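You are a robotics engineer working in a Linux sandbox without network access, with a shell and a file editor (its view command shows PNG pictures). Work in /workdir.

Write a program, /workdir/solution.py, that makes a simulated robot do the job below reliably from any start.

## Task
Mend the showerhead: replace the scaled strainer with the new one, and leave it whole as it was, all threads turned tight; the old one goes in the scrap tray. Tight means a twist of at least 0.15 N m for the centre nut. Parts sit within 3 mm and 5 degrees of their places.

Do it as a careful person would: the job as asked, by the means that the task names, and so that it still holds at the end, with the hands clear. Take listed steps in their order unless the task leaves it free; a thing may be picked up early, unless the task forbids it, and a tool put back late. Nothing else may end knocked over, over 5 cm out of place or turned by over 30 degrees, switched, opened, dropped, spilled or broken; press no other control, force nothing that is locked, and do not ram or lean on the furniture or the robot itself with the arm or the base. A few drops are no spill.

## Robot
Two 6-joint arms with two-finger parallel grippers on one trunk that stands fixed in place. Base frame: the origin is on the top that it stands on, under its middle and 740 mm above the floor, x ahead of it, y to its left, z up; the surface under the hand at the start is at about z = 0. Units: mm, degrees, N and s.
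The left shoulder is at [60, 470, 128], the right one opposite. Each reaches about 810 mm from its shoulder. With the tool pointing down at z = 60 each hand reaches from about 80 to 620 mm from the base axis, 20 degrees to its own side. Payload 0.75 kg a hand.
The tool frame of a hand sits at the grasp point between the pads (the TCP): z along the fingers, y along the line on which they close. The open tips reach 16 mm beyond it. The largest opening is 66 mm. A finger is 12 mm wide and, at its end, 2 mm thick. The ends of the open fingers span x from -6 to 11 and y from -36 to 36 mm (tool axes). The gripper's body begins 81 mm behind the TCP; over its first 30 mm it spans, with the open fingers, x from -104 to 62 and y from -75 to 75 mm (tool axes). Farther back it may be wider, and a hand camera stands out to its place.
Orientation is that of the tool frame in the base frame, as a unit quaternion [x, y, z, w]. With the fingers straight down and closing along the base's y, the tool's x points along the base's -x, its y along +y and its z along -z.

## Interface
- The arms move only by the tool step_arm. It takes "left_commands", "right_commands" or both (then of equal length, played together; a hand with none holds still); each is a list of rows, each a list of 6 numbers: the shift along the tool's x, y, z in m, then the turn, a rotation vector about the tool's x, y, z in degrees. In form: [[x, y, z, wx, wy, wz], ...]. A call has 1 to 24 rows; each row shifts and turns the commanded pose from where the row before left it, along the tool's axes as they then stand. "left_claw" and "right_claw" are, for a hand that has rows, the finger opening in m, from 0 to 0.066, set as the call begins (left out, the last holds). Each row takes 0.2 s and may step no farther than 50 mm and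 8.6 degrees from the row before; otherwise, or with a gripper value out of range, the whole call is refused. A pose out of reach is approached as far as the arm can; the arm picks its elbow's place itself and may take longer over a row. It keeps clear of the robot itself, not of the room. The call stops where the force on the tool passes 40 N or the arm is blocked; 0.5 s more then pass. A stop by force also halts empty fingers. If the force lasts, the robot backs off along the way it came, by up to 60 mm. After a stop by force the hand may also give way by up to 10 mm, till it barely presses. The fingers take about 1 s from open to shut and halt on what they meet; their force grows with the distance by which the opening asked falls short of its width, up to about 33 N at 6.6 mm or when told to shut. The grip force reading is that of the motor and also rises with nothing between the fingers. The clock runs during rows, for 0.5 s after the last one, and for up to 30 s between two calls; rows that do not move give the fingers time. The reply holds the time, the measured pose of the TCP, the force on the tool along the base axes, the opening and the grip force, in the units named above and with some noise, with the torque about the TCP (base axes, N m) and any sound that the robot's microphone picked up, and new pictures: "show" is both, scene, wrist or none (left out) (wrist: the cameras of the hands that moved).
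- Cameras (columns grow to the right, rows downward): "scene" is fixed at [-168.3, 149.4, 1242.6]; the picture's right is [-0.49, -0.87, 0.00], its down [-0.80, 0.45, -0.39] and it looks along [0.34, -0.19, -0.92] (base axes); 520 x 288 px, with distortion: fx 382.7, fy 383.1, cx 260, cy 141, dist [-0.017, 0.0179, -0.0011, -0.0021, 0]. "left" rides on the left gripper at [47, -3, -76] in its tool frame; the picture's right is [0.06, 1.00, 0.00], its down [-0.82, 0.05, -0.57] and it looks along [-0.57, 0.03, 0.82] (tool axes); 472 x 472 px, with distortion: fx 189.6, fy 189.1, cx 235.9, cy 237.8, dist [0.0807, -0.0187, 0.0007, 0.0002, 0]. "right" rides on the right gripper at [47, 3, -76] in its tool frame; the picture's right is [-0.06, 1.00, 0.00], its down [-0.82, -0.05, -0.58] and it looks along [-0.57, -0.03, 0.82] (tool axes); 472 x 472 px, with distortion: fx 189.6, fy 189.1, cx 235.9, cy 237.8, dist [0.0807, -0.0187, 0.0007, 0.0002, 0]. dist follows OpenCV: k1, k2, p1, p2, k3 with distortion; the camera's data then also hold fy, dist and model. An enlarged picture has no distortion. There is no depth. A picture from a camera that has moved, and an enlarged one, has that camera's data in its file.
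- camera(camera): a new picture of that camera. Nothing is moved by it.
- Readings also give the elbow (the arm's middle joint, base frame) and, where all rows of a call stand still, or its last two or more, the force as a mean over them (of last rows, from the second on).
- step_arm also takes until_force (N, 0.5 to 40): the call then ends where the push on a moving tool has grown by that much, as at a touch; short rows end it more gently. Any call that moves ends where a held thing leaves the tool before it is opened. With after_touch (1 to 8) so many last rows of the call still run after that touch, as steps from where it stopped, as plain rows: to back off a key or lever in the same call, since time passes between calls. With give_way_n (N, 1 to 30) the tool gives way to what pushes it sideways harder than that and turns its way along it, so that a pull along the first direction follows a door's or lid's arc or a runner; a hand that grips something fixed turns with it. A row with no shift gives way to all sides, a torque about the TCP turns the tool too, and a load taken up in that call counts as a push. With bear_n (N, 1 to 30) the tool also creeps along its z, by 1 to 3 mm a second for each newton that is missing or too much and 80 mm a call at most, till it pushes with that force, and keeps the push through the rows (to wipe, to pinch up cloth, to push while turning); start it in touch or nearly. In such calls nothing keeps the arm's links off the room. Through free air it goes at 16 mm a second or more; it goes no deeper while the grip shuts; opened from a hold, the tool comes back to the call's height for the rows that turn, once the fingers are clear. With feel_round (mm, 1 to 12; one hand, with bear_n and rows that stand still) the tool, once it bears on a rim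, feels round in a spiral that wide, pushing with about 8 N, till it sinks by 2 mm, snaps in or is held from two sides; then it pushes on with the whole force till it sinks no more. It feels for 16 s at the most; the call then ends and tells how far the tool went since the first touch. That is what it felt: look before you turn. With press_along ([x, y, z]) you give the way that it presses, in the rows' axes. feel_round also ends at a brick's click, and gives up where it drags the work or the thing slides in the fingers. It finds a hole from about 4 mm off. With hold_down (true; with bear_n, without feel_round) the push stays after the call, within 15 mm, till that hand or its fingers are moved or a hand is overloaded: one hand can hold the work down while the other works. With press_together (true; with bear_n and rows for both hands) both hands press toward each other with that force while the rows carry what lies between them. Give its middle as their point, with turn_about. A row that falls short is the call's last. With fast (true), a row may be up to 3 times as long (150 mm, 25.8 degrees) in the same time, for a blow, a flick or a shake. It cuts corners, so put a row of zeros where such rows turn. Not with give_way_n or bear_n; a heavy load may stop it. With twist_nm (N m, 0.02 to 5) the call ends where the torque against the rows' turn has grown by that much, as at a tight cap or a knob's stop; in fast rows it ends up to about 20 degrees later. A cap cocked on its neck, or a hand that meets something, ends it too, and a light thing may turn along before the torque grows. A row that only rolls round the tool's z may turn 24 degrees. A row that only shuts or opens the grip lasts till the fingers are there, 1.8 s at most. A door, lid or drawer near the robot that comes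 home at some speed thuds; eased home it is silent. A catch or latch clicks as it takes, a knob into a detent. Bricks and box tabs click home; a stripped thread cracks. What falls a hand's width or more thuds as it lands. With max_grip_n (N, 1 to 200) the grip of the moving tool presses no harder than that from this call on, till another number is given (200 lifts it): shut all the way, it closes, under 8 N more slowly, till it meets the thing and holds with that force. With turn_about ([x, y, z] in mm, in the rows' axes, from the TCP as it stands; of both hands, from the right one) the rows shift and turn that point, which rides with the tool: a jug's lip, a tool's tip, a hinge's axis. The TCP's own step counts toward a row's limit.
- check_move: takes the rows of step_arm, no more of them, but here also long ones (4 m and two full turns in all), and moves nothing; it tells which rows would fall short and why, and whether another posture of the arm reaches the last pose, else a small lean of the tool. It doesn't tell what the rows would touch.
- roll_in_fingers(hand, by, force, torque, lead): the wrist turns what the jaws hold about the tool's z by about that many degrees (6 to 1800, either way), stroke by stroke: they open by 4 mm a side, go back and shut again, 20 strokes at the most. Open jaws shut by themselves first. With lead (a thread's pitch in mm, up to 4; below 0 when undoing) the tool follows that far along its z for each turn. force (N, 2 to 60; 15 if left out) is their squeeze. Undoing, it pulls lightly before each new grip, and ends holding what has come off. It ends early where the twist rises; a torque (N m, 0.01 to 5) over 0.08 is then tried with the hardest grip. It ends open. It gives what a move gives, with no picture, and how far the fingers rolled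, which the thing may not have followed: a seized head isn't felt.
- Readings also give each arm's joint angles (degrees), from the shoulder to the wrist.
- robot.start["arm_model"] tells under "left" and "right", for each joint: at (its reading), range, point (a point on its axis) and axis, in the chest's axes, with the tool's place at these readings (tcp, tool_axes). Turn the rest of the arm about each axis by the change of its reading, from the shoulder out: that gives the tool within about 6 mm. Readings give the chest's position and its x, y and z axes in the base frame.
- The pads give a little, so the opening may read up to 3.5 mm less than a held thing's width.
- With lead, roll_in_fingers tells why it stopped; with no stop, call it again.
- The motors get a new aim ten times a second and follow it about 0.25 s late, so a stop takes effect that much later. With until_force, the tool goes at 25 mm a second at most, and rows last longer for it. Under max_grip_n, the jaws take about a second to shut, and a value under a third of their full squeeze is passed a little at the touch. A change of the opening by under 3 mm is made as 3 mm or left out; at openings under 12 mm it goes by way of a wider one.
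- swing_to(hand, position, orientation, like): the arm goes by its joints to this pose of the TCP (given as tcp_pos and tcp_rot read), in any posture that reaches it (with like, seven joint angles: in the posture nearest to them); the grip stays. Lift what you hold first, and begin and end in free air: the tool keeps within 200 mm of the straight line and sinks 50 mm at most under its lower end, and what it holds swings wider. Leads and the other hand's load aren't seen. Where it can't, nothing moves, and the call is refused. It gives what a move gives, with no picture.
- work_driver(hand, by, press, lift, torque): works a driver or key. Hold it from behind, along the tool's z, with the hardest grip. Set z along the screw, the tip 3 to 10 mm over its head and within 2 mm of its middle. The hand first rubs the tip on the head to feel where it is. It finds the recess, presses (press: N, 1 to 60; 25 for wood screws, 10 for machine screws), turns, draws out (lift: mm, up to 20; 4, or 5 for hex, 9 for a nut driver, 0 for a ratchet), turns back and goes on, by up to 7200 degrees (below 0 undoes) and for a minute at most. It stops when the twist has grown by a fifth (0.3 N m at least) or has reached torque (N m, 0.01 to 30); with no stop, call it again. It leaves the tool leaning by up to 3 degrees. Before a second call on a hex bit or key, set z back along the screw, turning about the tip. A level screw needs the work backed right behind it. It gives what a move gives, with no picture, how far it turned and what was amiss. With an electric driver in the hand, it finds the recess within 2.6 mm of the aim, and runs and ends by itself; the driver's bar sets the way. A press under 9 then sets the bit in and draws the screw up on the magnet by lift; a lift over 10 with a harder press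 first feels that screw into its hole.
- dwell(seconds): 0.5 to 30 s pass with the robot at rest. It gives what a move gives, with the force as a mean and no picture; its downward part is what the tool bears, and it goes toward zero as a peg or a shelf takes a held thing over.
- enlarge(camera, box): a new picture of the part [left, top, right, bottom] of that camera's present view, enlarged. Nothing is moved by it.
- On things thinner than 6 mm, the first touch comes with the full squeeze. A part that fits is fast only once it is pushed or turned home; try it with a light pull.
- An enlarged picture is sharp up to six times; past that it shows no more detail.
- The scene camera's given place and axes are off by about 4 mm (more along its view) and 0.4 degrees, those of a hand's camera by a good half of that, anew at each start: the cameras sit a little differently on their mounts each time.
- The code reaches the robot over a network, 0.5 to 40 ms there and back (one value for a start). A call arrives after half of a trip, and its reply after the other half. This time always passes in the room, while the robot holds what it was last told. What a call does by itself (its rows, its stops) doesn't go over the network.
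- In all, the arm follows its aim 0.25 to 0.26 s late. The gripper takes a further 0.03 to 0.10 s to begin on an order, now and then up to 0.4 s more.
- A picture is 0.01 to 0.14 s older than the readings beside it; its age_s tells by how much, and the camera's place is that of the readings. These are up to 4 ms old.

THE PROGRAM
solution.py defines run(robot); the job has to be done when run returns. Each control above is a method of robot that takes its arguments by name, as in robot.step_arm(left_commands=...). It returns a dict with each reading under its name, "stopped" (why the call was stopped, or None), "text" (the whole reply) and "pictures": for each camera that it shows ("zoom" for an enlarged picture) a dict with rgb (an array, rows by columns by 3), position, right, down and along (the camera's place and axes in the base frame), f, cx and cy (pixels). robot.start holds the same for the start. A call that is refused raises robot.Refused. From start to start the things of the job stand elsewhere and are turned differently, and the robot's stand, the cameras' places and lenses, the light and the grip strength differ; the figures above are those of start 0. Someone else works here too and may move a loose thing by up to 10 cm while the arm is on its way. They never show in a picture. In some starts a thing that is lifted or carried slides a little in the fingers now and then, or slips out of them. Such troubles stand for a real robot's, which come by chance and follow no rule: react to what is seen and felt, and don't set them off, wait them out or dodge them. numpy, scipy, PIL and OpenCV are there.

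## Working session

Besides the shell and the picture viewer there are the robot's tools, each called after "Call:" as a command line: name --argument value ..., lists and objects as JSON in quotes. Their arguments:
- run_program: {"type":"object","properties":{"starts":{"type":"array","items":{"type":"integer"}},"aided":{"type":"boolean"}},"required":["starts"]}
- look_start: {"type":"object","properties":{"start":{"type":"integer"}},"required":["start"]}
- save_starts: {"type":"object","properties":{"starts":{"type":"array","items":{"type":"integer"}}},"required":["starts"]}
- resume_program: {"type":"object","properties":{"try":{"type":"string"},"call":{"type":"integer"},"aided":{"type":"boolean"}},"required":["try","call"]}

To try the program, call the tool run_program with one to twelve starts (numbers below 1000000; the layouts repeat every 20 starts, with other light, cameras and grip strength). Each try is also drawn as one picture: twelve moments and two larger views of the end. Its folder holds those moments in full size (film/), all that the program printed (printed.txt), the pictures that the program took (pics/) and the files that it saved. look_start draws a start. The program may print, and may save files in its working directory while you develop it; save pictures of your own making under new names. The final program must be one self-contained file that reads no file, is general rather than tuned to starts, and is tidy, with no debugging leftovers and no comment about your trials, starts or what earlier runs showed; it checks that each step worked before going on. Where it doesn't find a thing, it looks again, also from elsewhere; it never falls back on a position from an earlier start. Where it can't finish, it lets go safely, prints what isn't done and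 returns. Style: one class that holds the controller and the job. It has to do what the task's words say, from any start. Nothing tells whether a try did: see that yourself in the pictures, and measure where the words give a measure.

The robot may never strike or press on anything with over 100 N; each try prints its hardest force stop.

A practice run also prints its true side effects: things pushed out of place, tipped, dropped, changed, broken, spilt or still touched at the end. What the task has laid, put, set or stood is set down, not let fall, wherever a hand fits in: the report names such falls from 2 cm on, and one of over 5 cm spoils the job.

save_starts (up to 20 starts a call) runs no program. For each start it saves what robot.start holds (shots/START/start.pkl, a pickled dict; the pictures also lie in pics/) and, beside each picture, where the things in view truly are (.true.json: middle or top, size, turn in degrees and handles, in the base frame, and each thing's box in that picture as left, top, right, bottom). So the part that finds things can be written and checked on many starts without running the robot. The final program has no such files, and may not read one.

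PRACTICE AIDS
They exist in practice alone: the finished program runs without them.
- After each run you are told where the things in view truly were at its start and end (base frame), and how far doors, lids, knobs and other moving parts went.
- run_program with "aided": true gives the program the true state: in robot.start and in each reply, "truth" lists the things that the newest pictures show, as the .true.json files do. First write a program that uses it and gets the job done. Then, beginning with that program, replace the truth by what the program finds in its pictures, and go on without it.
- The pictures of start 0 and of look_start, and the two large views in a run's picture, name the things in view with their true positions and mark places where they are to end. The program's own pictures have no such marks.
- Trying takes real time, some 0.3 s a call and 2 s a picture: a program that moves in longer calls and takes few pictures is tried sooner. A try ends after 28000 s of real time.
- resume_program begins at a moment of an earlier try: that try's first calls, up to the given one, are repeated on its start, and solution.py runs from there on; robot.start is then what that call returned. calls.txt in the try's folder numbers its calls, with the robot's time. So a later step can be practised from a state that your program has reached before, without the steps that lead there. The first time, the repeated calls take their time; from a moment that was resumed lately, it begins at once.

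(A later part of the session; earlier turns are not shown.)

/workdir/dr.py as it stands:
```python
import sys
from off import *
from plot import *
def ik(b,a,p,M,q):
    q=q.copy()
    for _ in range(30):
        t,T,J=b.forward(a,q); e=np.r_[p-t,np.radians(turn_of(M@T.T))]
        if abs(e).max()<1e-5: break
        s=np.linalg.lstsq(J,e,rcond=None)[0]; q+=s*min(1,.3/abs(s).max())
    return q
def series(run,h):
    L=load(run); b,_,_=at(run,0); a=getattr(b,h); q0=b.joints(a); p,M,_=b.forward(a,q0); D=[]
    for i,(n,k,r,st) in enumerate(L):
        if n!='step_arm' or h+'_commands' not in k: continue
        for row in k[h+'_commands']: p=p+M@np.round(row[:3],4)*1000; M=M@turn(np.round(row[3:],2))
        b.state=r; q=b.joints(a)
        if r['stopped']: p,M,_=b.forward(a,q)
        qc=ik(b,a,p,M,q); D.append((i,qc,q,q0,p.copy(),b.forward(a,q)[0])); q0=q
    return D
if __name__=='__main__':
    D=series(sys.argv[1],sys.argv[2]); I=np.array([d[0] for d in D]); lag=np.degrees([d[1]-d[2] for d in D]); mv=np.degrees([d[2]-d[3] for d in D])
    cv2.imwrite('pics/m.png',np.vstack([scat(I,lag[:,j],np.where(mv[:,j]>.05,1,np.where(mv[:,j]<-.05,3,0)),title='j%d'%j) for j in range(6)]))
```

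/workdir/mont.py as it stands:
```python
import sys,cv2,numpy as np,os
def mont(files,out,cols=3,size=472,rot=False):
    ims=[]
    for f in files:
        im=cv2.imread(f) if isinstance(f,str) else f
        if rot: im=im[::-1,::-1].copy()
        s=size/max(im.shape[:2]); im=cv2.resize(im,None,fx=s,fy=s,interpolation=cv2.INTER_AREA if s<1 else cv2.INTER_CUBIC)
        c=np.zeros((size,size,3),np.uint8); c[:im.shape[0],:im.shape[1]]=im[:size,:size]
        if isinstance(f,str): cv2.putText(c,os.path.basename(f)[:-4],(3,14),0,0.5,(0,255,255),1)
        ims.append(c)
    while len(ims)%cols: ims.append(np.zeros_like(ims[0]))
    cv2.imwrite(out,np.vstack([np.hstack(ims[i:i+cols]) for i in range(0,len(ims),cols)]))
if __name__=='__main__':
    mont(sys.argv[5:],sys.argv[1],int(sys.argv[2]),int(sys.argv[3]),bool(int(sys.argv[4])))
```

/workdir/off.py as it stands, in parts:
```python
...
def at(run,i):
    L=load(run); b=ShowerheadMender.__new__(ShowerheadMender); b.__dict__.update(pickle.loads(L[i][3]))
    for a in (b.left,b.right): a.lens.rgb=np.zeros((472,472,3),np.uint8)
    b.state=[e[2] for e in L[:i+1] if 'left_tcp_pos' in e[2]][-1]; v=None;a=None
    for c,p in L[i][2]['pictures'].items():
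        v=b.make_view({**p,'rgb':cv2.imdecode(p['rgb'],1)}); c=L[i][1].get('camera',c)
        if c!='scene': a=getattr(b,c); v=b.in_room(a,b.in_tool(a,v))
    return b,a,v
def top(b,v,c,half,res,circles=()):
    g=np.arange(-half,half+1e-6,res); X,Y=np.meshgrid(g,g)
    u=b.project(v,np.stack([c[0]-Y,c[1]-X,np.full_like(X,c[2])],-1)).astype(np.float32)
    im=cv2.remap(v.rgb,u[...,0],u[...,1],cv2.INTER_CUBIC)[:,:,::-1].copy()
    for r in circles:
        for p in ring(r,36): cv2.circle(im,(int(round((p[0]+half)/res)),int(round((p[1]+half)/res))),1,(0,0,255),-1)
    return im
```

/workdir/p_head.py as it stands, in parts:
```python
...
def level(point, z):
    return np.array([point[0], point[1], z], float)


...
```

```bash
cd /workdir && cat p_job.py dev.py mk.py jall.py ed.py
```

```text
    # ------------------------------------------------------------------ the centre nut

    def torque(self):
        """The twist that the main hand gives, clockwise from above."""
        return self.state[self.main.name + "_ft_torque"][2]

    def grip_nut(self, swing, force):
        """Grip the nut on its thread, with the wrist so far anticlockwise of its middle."""
        arm, nut = self.main, self.nut
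        axes, offset = pointing_down(self.bearing(arm, self.head) + swing), self.grasp(nut).offset
        if apart(self.pose(arm)[0], self.head) > 10:
            self.visit_head(axes, nut.opening)
        roll = swing - wrap(heading(self.pose(arm)[1]) - self.bearing(arm, self.head))
        if abs(roll) > 3:
            self.twist(arm, roll, pace=23.0, claw=nut.opening)
        if not self.see_head(arm):
            self.visit_head(axes, nut.opening)
        nut.place = level(self.head, self.nut_height)
        self.settle(arm, nut.place, axes, offset, across=0.9)
        self.grip(arm, nut, force)

    def unscrew(self):
        """Undo the nut stroke by stroke till a light pull lifts it, and take it off."""
        arm, pull = self.main, 4.0
        for _ in range(24):
            self.grip_nut(-STROKE / 2, 30)
            if not (self.twist(arm, 20, pace=4.0) and self.twist(arm, STROKE - 20, rise=4.0)):
                raise RuntimeError(self.state["stopped"])
            self.debug("unscrewed", self.nut_height, self.held_at(arm) - self.head, self.gap(arm))
            if self.nut_height > THREAD_START - 0.5:
                tcp, tool = self.pose(arm)
                arm.hold.offset[2] = tcp[2] - THREAD_START
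                self.sink(arm, -pull)
                self.debug("pull", self.pose(arm)[0] - tcp)
                if self.pose(arm)[0][2] > tcp[2] + 1.5:
                    self.draw_up(pointing_down(heading(tool)))
                    return
                pull = min(pull + 1, 7.0)
            self.nut_height = min(self.nut_height + LEAD * STROKE / 360, THREAD_START)
            self.release(arm)
        raise RuntimeError("the centre nut does not come off")

    def screw(self, pace):
        """One clockwise stroke with a light push. False if it ended on a rising twist."""
        arm = self.main
        self.sink(arm, 1.0)
        roll = self.joints(arm)[5]
        free = self.twist(arm, -STROKE, pace=pace, twist_nm=0.15)
        self.nut_height = max(self.nut_height - LEAD * abs(self.joints(arm)[5] - roll) / (2 * np.pi), self.nut.seat)
        if free:
            self.idle_torques.append(self.torque())
        self.debug("screwed", free, self.nut_height, self.held_at(arm) - self.head, self.gap(arm), self.torque())
        self.release(arm)
        return free

    def start_nut(self):
        """Set the nut on the stud and give it its first stroke."""
        if not self.nut.fitted:
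            self.fetch(self.nut)
            self.slip_on(self.bearing(self.main, self.head) + STROKE / 2, THREAD_START)
            self.screw(12.0)

    def tighten(self):
        """Run the nut down with a light grip, then tighten it in small steps by the measured twist."""
        arm = self.main
        for _ in range(24):
            self.grip_nut(STROKE / 2, 12)
            if self.screw(20.0 if self.nut_height > self.nut.seat + 1.2 else 5.0):
                continue
            self.grip_nut(0, 33)
            idle = max(np.median(self.idle_torques or [0.0]), 0.0)
            for _ in range(40):
                self.twist(arm, -1.2)
                self.debug("tight", self.torque(), idle, np.degrees(arm.aim - self.joints(arm))[5], self.gap(arm))
                if self.torque() > idle + TIGHT:
                    self.release(arm)
                    self.rise(arm)
                    return
            self.release(arm)
        raise RuntimeError("the centre nut does not get tight")

    # ------------------------------------------------------------------ the job

    def survey(self):
        """Find the showerhead, calibrate both arms on it, and find the tray and the new strainer."""
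        for arm in (self.left, self.right):
            arm.offsets, arm.mount = np.zeros(6), np.zeros(6)
        self.head = level(self.search(self.right, self.plate, self.plate.seat, 8).place, 0)
        self.main, self.helper = (self.left, self.right) if self.head[1] > 0 else (self.right, self.left)
        self.calibrate(self.helper)
        if self.head[1] * self.main.side < 0:
            self.main, self.helper = self.helper, self.main
            self.calibrate(self.helper)
        self.calibrate(self.main)

    def take_stock(self):
        """Make sure of the tray, the new strainer and room for the parts before anything is taken apart."""
        self.find_tray()
        self.free_spot(self.new, [self.left])
        self.new.spot = None
        self.bring_near(self.new)
        if self.main is self.left:
            self.free_spot(self.old, [self.main, self.helper])
        for part in (self.plate, self.spreader):
            self.free_spot(part, [self.main])

    def bring_near(self, part):
        """See to it that a loose part lies where the main hand can take it upright."""
        self.locate(part)
        if self.stance(self.main, part, part.place, self.grasp(part), margin=6) is not None:
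            return
        choice = self.choose_grasp(part, [part.place], [self.main, self.helper])
        if choice is None:
            part.place = None
            raise RuntimeError(f"the {part.name} is out of reach")
        arm, hold = choice
        spot = self.free_spot(part, [arm] if arm is self.main else [arm, self.main])
        self.take(arm, part, hold)
        self.set_down(arm, spot)

    def fetch(self, part):
        self.bring_near(part)
        self.take(self.main, part, self.grasp(part))

    def remove(self, part):
        """Take a part off the showerhead and lay it on the board."""
        if part.fitted:
            spot = self.free_spot(part, [self.main])
            if part is self.nut:
                self.unscrew()
            else:
                self.lift_off(part)
            self.set_down(self.main, spot)
        self.locate(part)

    def scrap(self):
        """Take the old strainer out and lay it in the tray, by way of the board if that is too far."""
        old = self.old
        self.find_tray()
        if old.fitted:
            direct = self.stance(self.main, old, self.tray.place, self.grasp(old)) is not None
            spot = self.tray.place if direct else self.free_spot(old, [self.main, self.helper])
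            self.lift_off(old)
            self.set_down(self.main, spot)
        self.locate(old)
        if apart(old.place, self.tray.place) > 40:
            choice = self.choose_grasp(old, [old.place, self.tray.place], [self.right, self.left])
            if choice is None:
                raise RuntimeError("the scrap tray is out of reach")
            self.take(choice[0], old, choice[1])
            self.set_down(choice[0], self.tray.place)

    def refit(self, part):
        """Put a part on the stud, turned as it was, and see that it sits."""
        arm = self.main
        if not part.fitted:
            self.visit_head(pointing_down(self.bearing(arm, self.head)), part.opening)
            self.fetch(part)
            yaw = self.bearing(arm, self.head)
            if part.yaw is not None:
                swing = wrap(part.yaw + heading(arm.hold.axes.T) - yaw)
                yaw += swing if abs(swing) < 160 else wrap(swing, part.period)
            self.slip_on(yaw, part.seat)
            self.release(arm)
            self.move(arm, self.overhead(arm, self.head, self.pose(arm)[1]), step=5.0)

    def attempt(self, step, *arguments):
        """Do a step; after a mishap, let go safely and take it up again."""
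        for _ in range(5):
            try:
                self.let_go()
                step(*arguments)
                return True
            except RuntimeError as mishap:
                print(f"Trouble: {mishap}.")
        return False

    def steps(self):
        return [("find the showerhead", self.survey),
                ("find the tray and the new strainer", self.take_stock),
                ("undo the centre nut", self.remove, self.nut),
                ("take off the spray plate", self.remove, self.plate),
                ("take out the water spreader", self.remove, self.spreader),
                ("lay the scaled strainer in the tray", self.scrap),
                ("fit the new strainer", self.refit, self.new),
                ("refit the water spreader", self.refit, self.spreader),
                ("refit the spray plate", self.refit, self.plate),
                ("start the centre nut", self.start_nut),
                ("tighten the centre nut", self.tighten)]

    def mend(self):
        steps = self.steps()
        while steps and self.attempt(*steps[0][1:]):
            steps.pop(0)
        for arm in (self.left, self.right):
            self.attempt(self.withdraw, arm)
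        print("Not done: " + "; ".join(step[0] for step in steps) + "." if steps else "The showerhead is mended.")

import pickle, contextlib, traceback, base64, sys
np.set_printoptions(suppress=True,precision=2,linewidth=200)
STATE=None
def fmt(x):
    if isinstance(x,SimpleNamespace): return '<%s %s %.2f>'%(x.place,turn_of(x.axes).round(1) if tilt(x.axes)>0 else '',x.share)
    if isinstance(x,float): return '%.2f'%x
    if isinstance(x,tuple): return '('+' '.join(map(fmt,x))+')'
    return str(x)
class Dev(ShowerheadMender):
    def __init__(s,robot):
        s.log=[]
        if STATE:
            s.__dict__.update(pickle.loads(base64.b64decode(STATE))); s.robot=robot; s.state=robot.start
            for a in (s.left,s.right): a.lens.rgb=np.zeros((472,472,3),np.uint8)
            for p,z in zip(s.parts,PARTS.values()): vars(p).update(z)
        else: super().__init__(robot)
        s.note('start',{},robot.start)
    def debug(s,*a): print('  ',len(s.log)-1,*map(fmt,a))
    def note(s,n,k,r):
        r=dict(r); r['pictures']={c:{**p,'rgb':cv2.imencode('.jpg',p['rgb'],[1,95,cv2.IMWRITE_JPEG_SAMPLING_FACTOR,cv2.IMWRITE_JPEG_SAMPLING_FACTOR_444])[1]} for c,p in (r.get('pictures') or {}).items()}
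        keep=[a.lens.rgb for a in (s.left,s.right)]
        s.left.lens.rgb=s.right.lens.rgb=None
        s.log.append((n,k,r,pickle.dumps({k:v for k,v in s.__dict__.items() if k not in('log','robot','state')})))
        s.left.lens.rgb,s.right.lens.rgb=keep
    def call(s,n,**k):
        r=super().call(n,**k); s.note(n,k,r)
        x={k:v for k,v in r.items() if not k.startswith(('left_','right_','chest','stopped in')) and 'allow' not in k and k not in('truth','text','time','pictures') and v}
        if x: print('  #',len(s.log)-1,x)
        return r
    def attempt(s,step,*a):
        print('==',len(s.log)-1,'t',s.state['time'],step.__name__,*[x.name for x in a])
        def wrapped(*a):
            try: step(*a)
            except RuntimeError as e:
                where=' '.join(f.name for f in traceback.extract_tb(e.__traceback__)[1:]); print('!!',len(s.log)-1,where); print(len(s.log)-1,where,':',e,file=REAL); raise
        return super().attempt(wrapped,*a)
    def say(s,a,tag=''):
        p,M=s.pose(a); h=a.name
        print(len(s.log)-1,tag,'p',p.round(1),'tilt',np.degrees(M[:2,2]).round(1),'yaw %.1f'%heading(M),'lag',np.degrees(a.aim-s.joints(a)).round(1),'F',s.state[h+'_force'],s.state[h+'_ft_torque'][2],'gap',s.gap(a))
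    def tr(s,*names):
        for _,_,r,_ in s.log[::-1]:
            if r.get('truth'):
                for t in r['truth']:
                    if 'centre' in t and (any(n in t['name'] for n in names) or not names): print('    ',t['name'],t['centre'],t['size'],t['yaw'],t['tilt'],t['foot_top_z'])
                return
def run(robot):
    global REAL
    b=Dev(robot); REAL=sys.stdout
    with open('out.txt','w') as f, contextlib.redirect_stdout(f):
        try: job(b)
        except Exception: traceback.print_exc(file=f)
        finally: pickle.dump(b.log,open('log.pkl','wb'))
    print(open('out.txt').read().splitlines()[-1][:200])
import sys,pickle,base64,glob
# mk.py job.py [rundir call]
s=''.join(open(f).read() for f in open('parts.txt').read().split())+open('dev.py').read()+open(sys.argv[1]).read()
if len(sys.argv)>2:
    L=pickle.load(open(sorted(glob.glob('runs/'+sys.argv[2]+'*'))[-1]+'/log.pkl','rb')); s=s.replace('STATE=None','STATE=%r'%base64.b64encode(L[int(sys.argv[3])][3]))
open('solution.py','w').write(s)
def job(b): b.mend()
def sub(f,*pairs):
    s=open(f).read()
    for a,b in zip(pairs[::2],pairs[1::2]):
        assert s.count(a)==1,(f,a,s.count(a))
        s=s.replace(a,b)
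    open(f,'w').write(s)
import re
def put(f,*texts):
    """replace methods by name (or append)"""
    s=open(f).read()
    for t in texts:
        t=t.strip('\n')+'\n'; name=re.search(r'def (\w+)\(',t).group(1)
        m=re.search(r'(    @staticmethod\n)?    def %s\(.*?\n(?=\n    [@d#]|\n*\Z)'%name,s,re.S)
        s=s[:m.start()]+t+s[m.end():] if m else s.rstrip('\n')+'\n\n'+t+'\n'
    open(f,'w').write(s)
```

```bash
cd /workdir && ls runs | tail -8; grep -v settle runs/020_start4/out.txt | tail -60; cat runs/020_start4/printed.txt | tail -20
```

```text
019_start1
019_start7
020_start0
020_start1
020_start12
020_start4
020_start7
020_start9
   224 confirm spray plate [ 288.08 -253.38   10.35] <[ 288.46 -253.73   10.65] [ -0.    0.2 -14.7] 0.92>
== 224 t 376.4 remove water spreader
   228 spot water spreader [ -56. -104.   11.]
   230 head <[370.73 -50.82  93.94]  0.31> <[371.3  -49.37 115.01]  1.00>
   237 hold water spreader [ 2.49 -0.   21.16] ([ 5.98  0.02 21.28] [-0.1  0.4 -4.5] 0.58)
   241 hold water spreader [ 5.98  0.02 21.28] ([ 5.88 -0.08 21.35] [-0.36  0.89 38.18] 0.62)
   243 hold water spreader [ 5.88 -0.08 21.35] ([ 5.86  0.05 21.05] [-0.16 -0.18 38.21] 0.62)
   245 lowered water spreader [ 0.84  0.97 -0.62]
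   249 confirm water spreader [ 313.93 -156.54   10.9 ] <[ 313.96 -156.44   11.14] [ 0.1  0.4 37.6] 0.96>
== 249 t 412.8 scrap
   257 head <[369.25 -53.66  93.86]  0.78> <[369.13 -53.94 115.  ]  0.97>
   265 hold scaled strainer [ 2.46 -0.   18.95] ([ 3.02 -0.23 18.04] [0. 0. 0.] 0.92)
   269 hold scaled strainer [ 3.02 -0.23 18.04] ([ 2.66 -0.25 17.72] [0. 0. 0.] 0.87)
   271 hold scaled strainer [ 2.66 -0.25 17.72] ([ 2.66 -0.36 18.17] [0. 0. 0.] 0.87)
   273 lowered scaled strainer [-0.37  2.32 -0.86]
   277 confirm scaled strainer [ 442.22 -248.85   14.25] <[ 442.14 -248.93   14.83]  0.98>
== 277 t 458.9 refit new strainer
   281 head <[369.39 -53.72  93.94]  0.76> <[369.38 -53.83 115.01]  0.77>
   284 confirm new strainer [265.11 -10.43  11.  ] <[270.65 -10.35  11.47]  0.96>
   286 confirm new strainer [270.65 -10.35  11.  ] <[270.51 -10.3   11.6 ]  0.92>
   296 hold new strainer [ 2.43 -0.   18.41] ([ 2.8  -0.16 17.42] [0. 0. 0.] 0.90)
   300 hold new strainer [ 2.8  -0.16 17.42] ([ 2.82 -0.13 18.  ] [0. 0. 0.] 0.90)
   306 slip new strainer [-0.18 -0.71 -2.36]
   307 slip new strainer [-0.27 -0.51 -4.04]
   308 hold new strainer [ 2.82 -0.13 18.  ] ([ 3.01  0.08 17.89] [0. 0. 0.] 0.93)
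   312 lowered new strainer [-0.5  -0.24 -0.73]
== 315 t 524.7 refit water spreader
   317 head <[369.4  -53.52  93.99]  0.78> <[369.44 -53.62 115.01]  0.83>
   320 confirm water spreader [ 313.96 -156.44   11.  ] <[ 313.81 -156.7    10.65] [ 0.   0.3 37.6] 0.96>
   322 confirm water spreader [ 313.81 -156.7    11.  ] <[ 313.72 -156.46   10.69] [ 0.1  0.3 37.6] 0.83>
   328 hold water spreader [ 3.24  0.   20.29] ([ 2.91  0.14 20.36] [-0.15  0.44 37.43] 0.67)
   332 hold water spreader [ 2.91  0.14 20.36] ([ 3.01 -0.17 20.58] [-0.21 -0.2  -4.67] 0.50)
   334 slip water spreader [ 0.93 -0.07 -1.83]
   335 slip water spreader [ 0.83 -0.05 -1.92]
   336 hold water spreader [ 3.01 -0.17 20.58] ([ 3.    0.02 20.25] [-1.1  -0.1  -5.33] 0.50)
   339 slip water spreader [ 0.32  0.01 -5.36]
   340 hold water spreader [ 3.    0.02 20.25] ([ 3.2  -0.12 20.46] [-0.34 -0.08 -5.32] 0.50)
   344 lowered water spreader [-1.12  0.49 -0.09]
== 347 t 568.3 refit spray plate
   349 head <[370.92 -50.86  93.97]  0.35> <[371.21 -49.13 115.01]  1.00>
   352 confirm spray plate [ 288.46 -253.73   11.  ] <[ 288.19 -253.34   10.57] [  0.    0.2 -14.7] 0.94>
   354 confirm spray plate [ 288.19 -253.34   11.  ] <[ 288.   -253.25   10.35] [ -0.1   0.2 -14.7] 0.86>
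   362 hold spray plate [ 3.    0.   21.29] ([ 3.13  0.08 22.  ] [  0.15   0.08 -14.87] 0.68)
   365 hold spray plate [ 3.13  0.08 22.  ] ([ 3.21  0.09 21.7 ] [-0.24 -0.07 -4.53] 0.68)
   369 slip spray plate [ 1.5   0.52 -0.87]
   370 slip spray plate [ 1.85  0.54 -1.71]
   371 hold spray plate [ 3.21  0.09 21.7 ] ([ 5.09  0.05 20.83] [ -9.29   5.83 -12.53] 0.67)
Trouble: the robot refused: row 2 steps farther than a row can; nothing moved.
Trouble: there is no room for the spray plate on the board.
Trouble: there is no room for the spray plate on the board.
Trouble: there is no room for the spray plate on the board.
Trouble: there is no room for the spray plate on the board.
== 404 t 656.7 withdraw left
Trouble: there is no room for the spray plate on the board.
Trouble: there is no room for the spray plate on the board.
Trouble: there is no room for the spray plate on the board.
  # 431 {'stopped': 'stopped in row 8 (right hand): the held thing left the tool; the commanded pose is now the measured one', 'heard': 'thud'}
Trouble: stopped in row 8 (right hand): the held thing left the tool; the commanded pose is now the measured one.
== 432 t 704.0 withdraw right
Not done: refit the spray plate; start the centre nut; tighten the centre nut.
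371 refit slip_on settle glide follow drive call call : the robot refused: row 2 steps farther than a row can; nothing moved
Not done: refit the spray plate; start the centre nut; tighten the centre nut.
```

```bash
cd /workdir && grep -v settle runs/020_start12/out.txt | awk '/scrap/{p=1} p' | cut -c1-190 | head -170; cat show.py off.py dr6.py
```

```text
== 231 t 376.9 scrap
   241 spot scaled strainer [-104.  -40.   11.]
   243 head <[335.74  25.26  93.95]  0.78> <[335.74  25.34 115.  ]  0.93>
   251 hold scaled strainer [ 2.92  0.   17.34] ([ 3.53  0.3  16.67] [0. 0. 0.] 0.93)
   255 hold scaled strainer [ 3.53  0.3  16.67] ([ 3.99  0.03 16.82] [0. 0. 0.] 0.94)
   257 hold scaled strainer [ 3.99  0.03 16.82] ([ 3.9   0.08 16.52] [0. 0. 0.] 0.96)
   260 lowered scaled strainer [ 0.37 -0.45  1.42]
   264 confirm scaled strainer [234.01 -17.74  12.35] <[234.44 -17.75  12.85]  0.99>
   271 confirm scaled strainer [234.44 -17.75  11.  ] <[209.96 -25.52  12.76]  0.97>
!! 271 scrap take confirm
Trouble: the scaled strainer is not where it was.
   280 confirm scaled strainer [209.96 -25.52  11.  ] <[209.6  -25.59  12.42]  0.96>
   282 confirm scaled strainer [209.6  -25.59  11.  ] <[209.65 -25.64  12.32]  0.96>
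   289 hold scaled strainer [ 1.82 -0.   17.1 ] ([ 1.63 -0.39 16.46] [0. 0. 0.] 0.95)
   293 hold scaled strainer [ 1.63 -0.39 16.46] ([ 1.69 -0.17 16.28] [0. 0. 0.] 0.87)
   295 hold scaled strainer [ 1.69 -0.17 16.28] ([ 1.94 -0.03 16.15] [0. 0. 0.] 0.89)
   298 lowered scaled strainer [-0.22 -0.32  0.18]
   302 confirm scaled strainer [ 389.22 -189.19   15.35] <[ 389.41 -189.1    15.92]  0.95>
== 302 t 493.7 refit new strainer
   307 head <[335.51  25.45  93.89]  0.80> <[335.49  25.55 115.01]  0.66>
   310 confirm new strainer [271.44 126.67  11.  ] <[270.48 126.19  11.4 ]  0.97>
   312 confirm new strainer [270.48 126.19  11.  ] <[270.34 126.26  11.04]  0.97>
   318 hold new strainer [ 2.87  0.   17.74] ([ 2.77  0.28 18.03] [0. 0. 0.] 0.95)
   322 hold new strainer [ 2.77  0.28 18.03] ([ 2.55 -0.02 17.83] [0. 0. 0.] 0.92)
   325 slip new strainer [-1.02  0.45 -4.59]
   326 hold new strainer [ 2.55 -0.02 17.83] ([ 2.51  0.42 17.47] [0. 0. 0.] 0.93)
   331 lowered new strainer [0.21 0.46 0.15]
== 334 t 546.4 refit water spreader
   336 head <[335.82  25.55  93.93]  0.79> <[335.83  25.65 115.  ]  0.81>
   339 confirm water spreader [350.92 185.44  11.  ] <[350.84 185.46  10.06] [ 0.7  0.1 20.9] 0.96>
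   341 confirm water spreader [350.84 185.46  11.  ] <[350.9  185.47  10.33] [ 0.9  0.  20.9] 0.88>
   347 hold water spreader [ 1.91  0.   19.48] ([ 1.69  0.08 20.15] [ 1.17  0.64 21.79] 0.54)
   351 hold water spreader [ 1.69  0.08 20.15] ([ 2.2 -0.1 20.6] [1.35 0.52 6.18] 0.50)
   354 slip water spreader [ 0.14 -0.18 -3.89]
   355 hold water spreader [ 2.2 -0.1 20.6] ([ 1.88  0.05 21.17] [1.38 0.09 6.36] 0.50)
   360 lowered water spreader [ 0.27 -0.44 -0.4 ]
== 363 t 587.7 refit spray plate
   365 head <[337.38  22.76  94.01]  0.31> <[339.39  21.95 115.01]  1.00>
   368 confirm spray plate [254.56 208.78  11.  ] <[254.57 209.22  10.85] [ 0.1  0.2 11.6] 0.95>
   370 confirm spray plate [254.57 209.22  11.  ] <[254.43 208.84  11.05] [ 0.   0.2 11.6] 0.87>
   376 hold spray plate [ 2.33  0.   21.29] ([ 2.69 -0.2  21.37] [ 0.35  0.32 11.64] 0.67)
   379 hold spray plate [ 2.69 -0.2  21.37] ([ 2.62 -0.05 21.29] [ 0.22 -0.06  5.3 ] 0.67)
   382 slip spray plate [ 0.14  0.47 -0.2 ]
   383 slip spray plate [ 0.25  0.2  -0.33]
   384 hold spray plate [ 2.62 -0.05 21.29] ([ 2.79  0.23 21.11] [ 1.55 -0.08  6.39] 0.71)
   386 slip spray plate [ 0.17  0.48 -0.26]
   387 slip spray plate [ 0.39  0.1  -0.17]
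   388 hold spray plate [ 2.79  0.23 21.11] ([ 2.85 -0.02 20.93] [ 0.76 -0.91  6.48] 0.70)
   393 slip spray plate [ 0.02 -0.45 -0.1 ]
   394 slip spray plate [ 0.03 -0.54 -0.11]
   395 hold spray plate [ 2.85 -0.02 20.93] ([ 2.72  0.24 20.9 ] [ 0.78 -0.66  6.81] 0.71)
   400 slip spray plate [-0.28  0.14 -0.26]
   401 slip spray plate [-0.2   0.07 -0.26]
   402 hold spray plate [ 2.72  0.24 20.9 ] ([ 2.77 -0.11 20.9 ] [ 0.36 -0.35  6.55] 0.69)
   409 slip spray plate [ 0.44 -0.34 -0.25]
   410 slip spray plate [ 0.44 -0.34 -0.25]
   411 hold spray plate [ 2.77 -0.11 20.9 ] ([ 2.94 -0.01 20.61] [ 0.51 -0.64  6.87] 0.70)
   415 slip spray plate [ 0.33 -0.36 -0.07]
   416 slip spray plate [ 0.32 -0.38 -0.05]
   417 hold spray plate [ 2.94 -0.01 20.61] ([ 3.1   0.1  20.78] [ 0.31 -0.28  6.69] 0.69)
   420 slip spray plate [ 0.14 -0.02 -0.19]
   421 slip spray plate [ 0.15 -0.05 -0.11]
   422 hold spray plate [ 3.1   0.1  20.78] ([ 2.95 -0.15 20.87] [ 0.41 -0.87  7.29] 0.69)
   424 slip spray plate [-0.67  0.17 -0.31]
   425 slip spray plate [-0.5   0.02 -0.37]
   426 hold spray plate [ 2.95 -0.15 20.87] ([ 3.25 -0.02 20.47] [ 0.25 -1.04  7.26] 0.69)
   429 slip spray plate [ 0.64 -0.05  0.06]
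   430 slip spray plate [ 0.63 -0.13  0.06]
   431 hold spray plate [ 3.25 -0.02 20.47] ([ 2.71  0.2  20.7 ] [ 0.59 -0.49  6.74] 0.68)
   434 slip spray plate [-0.12  0.21 -0.46]
   435 slip spray plate [-0.04  0.14 -0.46]
   436 hold spray plate [ 2.71  0.2  20.7 ] ([ 3.17  0.02 20.49] [ 0.61 -0.49  6.95] 0.69)
   438 slip spray plate [ 0.09 -0.19 -0.85]
   439 slip spray plate [ 0.09 -0.18 -0.94]
   440 hold spray plate [ 3.17  0.02 20.49] ([ 3.35 -0.07 20.26] [ 0.44 -0.38  7.12] 0.68)
   443 slip spray plate [ 0.19 -0.28 -0.32]
   444 slip spray plate [ 0.16 -0.14 -0.53]
   445 hold spray plate [ 3.35 -0.07 20.26] ([ 3.3   0.01 20.3 ] [ 0.53 -0.59  6.94] 0.69)
   452 slip spray plate [ 0.18 -0.35 -0.3 ]
   453 slip spray plate [ 0.31 -0.53 -0.4 ]
   454 hold spray plate [ 3.3   0.01 20.3 ] ([ 3.34 -0.13 20.13] [ 0.47 -0.51  6.42] 0.69)
!! 454 refit slip_on
Trouble: the spray plate does not go on the stud.
   463 spot spray plate [ 80. 104.  11.]
   466 hold spray plate [ 3.34 -0.13 20.13] ([ 3.38  0.08 20.24] [  0.1    0.29 -22.55] 0.67)
   468 hold spray plate [ 3.38  0.08 20.24] ([ 3.18  0.19 20.08] [  0.14   0.2  -22.34] 0.67)
   470 lowered spray plate [-1.47  1.29 -0.65]
   474 confirm spray plate [415.88 128.04  10.25] <[415.78 128.05  10.11] [ -0.1   0.3 -22.3] 0.90>
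   477 head <[337.65  22.91  93.97]  0.28> <[339.48  20.86 115.01]  1.00>
   480 confirm spray plate [415.78 128.05  11.  ] <[416.07 128.15  10.01] [ -0.    0.1 -22.3] 0.93>
   482 confirm spray plate [416.07 128.15  11.  ] <[415.63 128.09  10.26] [ -0.    0.2 -22.4] 0.86>
   490 hold spray plate [ 2.41 -0.   20.36] ([ 2.4   0.05 21.26] [  0.11   0.68 -22.22] 0.69)
   493 hold spray plate [ 2.4   0.05 21.26] ([ 2.41  0.15 21.32] [-0.03 -0.2   5.31] 0.70)
   495 slip spray plate [ 0.76 -0.11 -0.21]
   496 slip spray plate [ 0.87 -0.27 -0.2 ]
   497 hold spray plate [ 2.41  0.15 21.32] ([ 2.73 -0.21 21.2 ] [ 0.55 -0.75  5.86] 0.69)
   499 slip spray plate [-0.11  0.02 -0.17]
   500 slip spray plate [-0.15  0.   -0.17]
   501 hold spray plate [ 2.73 -0.21 21.2 ] ([ 2.55  0.18 21.1 ] [ 0.27 -0.88  5.69] 0.69)
   505 slip spray plate [ 1.03  0.27 -0.17]
   506 slip spray plate [ 1.07  0.19 -0.15]
   507 hold spray plate [ 2.55  0.18 21.1 ] ([ 2.76 -0.05 21.29] [ 0.2  -0.34  5.82] 0.69)
   511 slip spray plate [-0.31 -0.77 -0.51]
   512 slip spray plate [-0.04 -1.48 -0.4 ]
   513 hold spray plate [ 2.76 -0.05 21.29] ([ 2.76  0.09 21.12] [ 0.5  -0.84  6.28] 0.69)
   515 slip spray plate [-0.03 -0.25 -0.3 ]
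   516 slip spray plate [ 0.   -0.4  -0.32]
   517 hold spray plate [ 2.76  0.09 21.12] ([ 2.8   0.35 20.93] [ 0.41 -0.43  5.84] 0.70)
   522 slip spray plate [ 0.03 -0.22 -0.15]
   523 slip spray plate [ 0.03 -0.22 -0.15]
   524 hold spray plate [ 2.8   0.35 20.93] ([ 2.23  0.28 21.01] [ 0.54 -0.61  5.8 ] 0.70)
   528 slip spray plate [-0.67  1.5  -3.71]
   529 hold spray plate [ 2.23  0.28 21.01] ([ 2.8   0.05 20.87] [ 0.78 -0.31  5.93] 0.70)
   531 slip spray plate [-0.18  0.05 -0.15]
   532 slip spray plate [-0.24  0.15 -0.16]
   533 hold spray plate [ 2.8   0.05 20.87] ([ 2.59  0.12 20.82] [-0.07 -0.58  5.83] 0.70)
   535 slip spray plate [ 0.76 -0.57 -0.19]
   536 slip spray plate [ 0.7  -0.55 -0.18]
   537 hold spray plate [ 2.59  0.12 20.82] ([ 2.72  0.08 20.65] [ 0.25 -0.7   5.56] 0.70)
   543 slip spray plate [ 0.05  0.34 -0.14]
   544 slip spray plate [ 0.19  0.29 -0.08]
   545 hold spray plate [ 2.72  0.08 20.65] ([ 2.98  0.36 20.55] [ 0.   -0.69  5.86] 0.70)
   549 slip spray plate [-0.4   0.1  -1.15]
   550 slip spray plate [-0.45  0.16 -1.21]
   551 hold spray plate [ 2.98  0.36 20.55] ([ 2.8   0.04 20.64] [ 0.19 -0.4   5.84] 0.70)
   553 slip spray plate [-0.4   0.33 -1.7 ]
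   554 slip spray plate [-0.4   0.33 -1.7 ]
   555 hold spray plate [ 2.8   0.04 20.64] ([ 2.77  0.07 20.52] [ 0.31 -0.55  5.79] 0.70)
   557 slip spray plate [-0.16  1.43 -1.27]
   558 slip spray plate [-0.11  1.56 -1.4 ]
   559 hold spray plate [ 2.77  0.07 20.52] ([ 2.89  0.07 20.61] [ 0.64 -0.7   6.48] 0.70)
!! 559 refit slip_on
Trouble: the spray plate does not go on the stud.
   568 spot spray plate [ 88. 104.  11.]
   571 hold spray plate [ 2.89  0.07 20.61] ([ 3.38  0.28 25.55] [  0.33  -0.25 -21.12] 0.70)
   575 hold spray plate [ 3.38  0.28 25.55] ([ 3.26  0.03 25.27] [-0.05  0.2   9.06] 0.71)
   577 lowered spray plate [-0.55 -1.14 -0.53]
   581 confirm spray plate [424.58 126.22  10.48] <[424.68 126.58  10.13] [0.  0.3 9.1] 0.92>
   584 head <[337.98  22.34  94.01]  0.30> <[339.48  20.02 115.01]  1.00>
   587 confirm spray plate [424.68 126.58  11.  ] <[424.87 126.56   9.93] [0.  0.2 9.1] 0.94>
   589 confirm spray plate [424.87 126.56  11.  ] <[424.67 126.26   9.79] [0.  0.2 9.1] 0.86>
   596 hold spray plate [ 3.41  0.   20.85] ([ 3.3   0.14 21.65] [0.31 0.57 9.26] 0.70)
   599 hold spray plate [ 3.3   0.14 21.65] ([ 3.12  0.3  21.42] [0.08 0.02 5.56] 0.70)
   601 slip spray plate [-0.28  0.04 -0.17]
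   602 slip spray plate [-0.08  0.   -0.16]
   603 hold spray plate [ 3.12  0.3  21.42] ([ 3.19  0.21 21.39] [ 1.26 -0.35  6.45] 0.69)
   605 slip spray plate [ 0.7  -0.13 -0.14]
   606 slip spray plate [ 0.88 -1.55 -1.08]
   607 hold spray plate [ 3.19  0.21 21.39] ([ 4.89 -0.17 20.58] [ 9.88 -0.47 10.25] 0.65)
Trouble: the robot refused: row 2 steps farther than a row can; nothing moved.
   616 spot spray plate [ 80. 104.  11.]
  # 617 {'stopped': 'stopped in row 5 (left hand): the held thing left the tool; the commanded pose is now the measured one'}
Trouble: stopped in row 5 (left hand): the held thing left the tool; the commanded pose is now the measured one.
   620 head <[337.89  22.3   94.02]  0.34> <[339.8   20.59 115.01]  1.00>
!! 677 refit fetch bring_near locate search
Trouble: the spray plate is not to be seen.
== 677 t 972.6 withdraw left
== 677 t 972.6 withdraw right
Not done: refit the spray plate; start the centre nut; tighten the centre nut.
import sys,pickle,glob,cv2
from mont import mont
d=sorted(glob.glob('runs/*'+sys.argv[1]))[-1]; L=pickle.load(open(d+'/log.pkl','rb')); cols=int(sys.argv[2]); size=int(sys.argv[3]); sel=sys.argv[4:]
ims=[]
for i,e in enumerate(L):
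    if sel and not any((int(x.split(':')[0])<=i<=int(x.split(':')[-1])) for x in sel): continue
    for k,p in (e[2].get('pictures') or {}).items():
        im=p['rgb']
        if im.ndim==1: im=cv2.imdecode(im,1)
        im=im[::-1,::-1,::-1].copy() if im.shape[0]==im.shape[1] else im[:,:,::-1].copy()
        cv2.putText(im,str(i),(3,26),0,1,(0,255,255),2); ims.append(im)
print(d,len(ims)); mont(ims,'pics/m.png',cols,size)
import pickle,glob,cv2,numpy as np
exec(''.join(open(f).read() for f in open('parts.txt').read().split()))
np.set_printoptions(suppress=True,precision=2,linewidth=200)
from mont import mont
_c={}
def load(run):
    if run not in _c: _c.clear(); _c[run]=pickle.load(open(sorted(glob.glob('runs/'+run+('' if 'start' in run else '*')))[-1]+'/log.pkl','rb'))
    return _c[run]
def at(run,i):
    L=load(run); b=ShowerheadMender.__new__(ShowerheadMender); b.__dict__.update(pickle.loads(L[i][3]))
    for a in (b.left,b.right): a.lens.rgb=np.zeros((472,472,3),np.uint8)
    b.state=[e[2] for e in L[:i+1] if 'left_tcp_pos' in e[2]][-1]; v=None;a=None
    for c,p in L[i][2]['pictures'].items():
        v=b.make_view({**p,'rgb':cv2.imdecode(p['rgb'],1)}); c=L[i][1].get('camera',c)
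        if c!='scene': a=getattr(b,c); v=b.in_room(a,b.in_tool(a,v))
    return b,a,v
def top(b,v,c,half,res,circles=()):
    g=np.arange(-half,half+1e-6,res); X,Y=np.meshgrid(g,g)
    u=b.project(v,np.stack([c[0]-Y,c[1]-X,np.full_like(X,c[2])],-1)).astype(np.float32)
    im=cv2.remap(v.rgb,u[...,0],u[...,1],cv2.INTER_CUBIC)[:,:,::-1].copy()
    for r in circles:
        for p in ring(r,36): cv2.circle(im,(int(round((p[0]+half)/res)),int(round((p[1]+half)/res))),1,(0,0,255),-1)
    return im
from dr import *
run,h,lo,hi=sys.argv[1],sys.argv[2],int(sys.argv[3]),int(sys.argv[4])
L=load(run); b,_,_=at(run,0); a=getattr(b,h); q0=b.joints(a)
sag=lambda q:np.radians([0,1.29,.42,0,0,0])*-b.forward(a,q)[2][2]/500
p,M,_=b.forward(a,q0-sag(q0))
for i,(n,k,r,st) in enumerate(L):
    if n!='step_arm' or h+'_commands' not in k: continue
    for row in k[h+'_commands']: p,M=p+M@(np.round(row[:3],4)*1000),M@turn(np.round(row[3:],2))
    b.state=r; q=b.joints(a)
    if r['stopped']: p,M,_=b.forward(a,q-sag(q)*(len(sys.argv)>5)); print(i,r['stopped'])
    qc=ik(b,a,p,M,q)+sag(q); t,T,_=b.forward(a,q)
    if lo<=i<hi: print(i,'n%2d'%len(k[h+'_commands']),'g%.0f'%r[h+'_finger_gap'],'p',t.round(1),'q',np.degrees(q[:5]).round(1),'lag',np.degrees(qc-q),'mv',np.degrees(q-q0)[:5].round(1))
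    q0=q
```

```bash
cd /workdir && cat > t1.py <<'E'
from off import *
ims=[]
for run,i in (('020_start12',336),('020_start12',365),('020_start4',317),('020_start4',349)):
    b,a,v=at(run,i)
    print(b.head, v.position)
    ims+= [v.rgb[::-1,::-1,::-1].copy(), top(b,v,level(b.head,94),60,0.25,(49,52)), top(b,v,level(b.head,115),15,0.0625,(2,))]
mont(ims,'pics/m.png',3,450)
E
python3 t1.py; grep -h " head <" runs/020_start*/out.txt
```

```text
[335.49  25.55   0.  ] [309.4   63.2  226.03]
[335.83  25.65   0.  ] [308.81  64.45 229.28]
[369.38 -53.83   0.  ] [338.72 -91.42 229.14]
[369.44 -53.62   0.  ] [337.33 -91.6  230.35]
   218 head <[258.97 -39.46  89.73] [ 0.  -0.  -0.9] 0.92> <[258.97 -39.62 115.  ]  0.59>
   246 head <[258.92 -39.38  93.92]  0.82> <[258.89 -39.53 115.01]  0.63>
   276 head <[259.02 -39.46  93.96]  0.83> <[259.01 -39.59 115.  ]  0.77>
   303 head <[258.95 -39.43  93.92]  0.81> <[258.98 -39.45 115.01]  0.70>
   342 head <[258.96 -39.43  93.85]  0.79> <[258.85 -39.66 115.  ]  0.86>
   370 head <[259.03 -39.44  93.92]  0.81> <[258.95 -39.62 115.01]  0.66>
   178 head <[316.6   14.64  89.7 ] [0.  0.1 3.5] 0.93> <[316.58  14.66 115.01]  0.70>
   204 head <[316.76  14.54  93.75]  0.81> <[316.69  14.64 115.01]  0.68>
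   216 head <[316.83  14.77  93.77]  0.84> <[316.76  14.82 115.01]  0.69>
   253 head <[316.68  14.64  93.79]  0.86> <[316.65  14.73 115.  ]  0.80>
   305 head <[316.77  14.73  93.8 ]  0.87> <[316.73  14.76 115.01]  0.70>
   314 head <[316.8   14.65  93.77]  0.87> <[316.75  14.69 115.01]  0.73>
   351 head <[316.87  14.58  93.84]  0.82> <[316.86  14.61 115.01]  0.61>
   388 head <[316.84  14.66  93.83]  0.83> <[316.8   14.7  115.01]  0.63>
   403 head <[316.68  14.57  93.79]  0.82> <[316.63  14.64 115.01]  0.74>
   184 head <[336.04  26.13  89.57] [0.  0.1 5.2] 0.90> <[335.84  25.62 115.01]  0.71>
   210 head <[337.53  22.7   94.  ]  0.30> <[339.04  21.85 115.01]  1.00>
   243 head <[335.74  25.26  93.95]  0.78> <[335.74  25.34 115.  ]  0.93>
   307 head <[335.51  25.45  93.89]  0.80> <[335.49  25.55 115.01]  0.66>
   336 head <[335.82  25.55  93.93]  0.79> <[335.83  25.65 115.  ]  0.81>
   365 head <[337.38  22.76  94.01]  0.31> <[339.39  21.95 115.01]  1.00>
   477 head <[337.65  22.91  93.97]  0.28> <[339.48  20.86 115.01]  1.00>
   584 head <[337.98  22.34  94.01]  0.30> <[339.48  20.02 115.01]  1.00>
   620 head <[337.89  22.3   94.02]  0.34> <[339.8   20.59 115.01]  1.00>
   205 head <[368.98 -54.    89.94] [ 0.1  0.1 -4.6] 0.93> <[369.09 -54.09 115.01]  0.76>
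   230 head <[370.73 -50.82  93.94]  0.31> <[371.3  -49.37 115.01]  1.00>
   257 head <[369.25 -53.66  93.86]  0.78> <[369.13 -53.94 115.  ]  0.97>
   281 head <[369.39 -53.72  93.94]  0.76> <[369.38 -53.83 115.01]  0.77>
   317 head <[369.4  -53.52  93.99]  0.78> <[369.44 -53.62 115.01]  0.83>
   349 head <[370.92 -50.86  93.97]  0.35> <[371.21 -49.13 115.01]  1.00>
   248 head <[377.22  -2.94  90.67] [ 0.1  0.3 -2.4] 0.88> <[377.49  -2.65 115.01]  0.64>
   272 head <[377.57  -2.4   90.7 ] [ 0.2  0.3 -3.5] 0.88> <[377.39  -2.55 115.  ]  0.67>
   291 head <[377.82  -1.98  91.4 ] [ 0.2  0.3 -6.6] 0.90> <[378.26  -1.4  115.01]  0.77>
   306 head <[376.76  -2.64  90.37] [  0.1   0.3 -10.3] 0.90> <[377.25  -2.89 115.01]  0.64>
   321 head <[377.1   -3.18  90.43] [  0.1   0.3 -11.1] 0.88> <[377.53  -2.71 115.01]  0.69>
   171 head <[218.1   60.4   89.89] [0.1 0.  1.2] 0.93> <[218.11  60.4  115.01]  0.70>
   197 head <[218.89  59.53  94.02]  0.36> <[218.32  60.44 115.01]  0.62>
   229 head <[218.12  60.38  93.95]  0.88> <[218.09  60.37 115.  ]  0.88>
   285 head <[218.1   60.35  93.9 ]  0.91> <[218.11  60.31 115.01]  0.73>
   314 head <[218.3   60.31  93.86]  0.83> <[218.27  60.36 115.  ]  0.72>
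   344 head <[218.98  59.21  94.02]  0.34> <[218.21  60.4  115.  ]  0.70>
```

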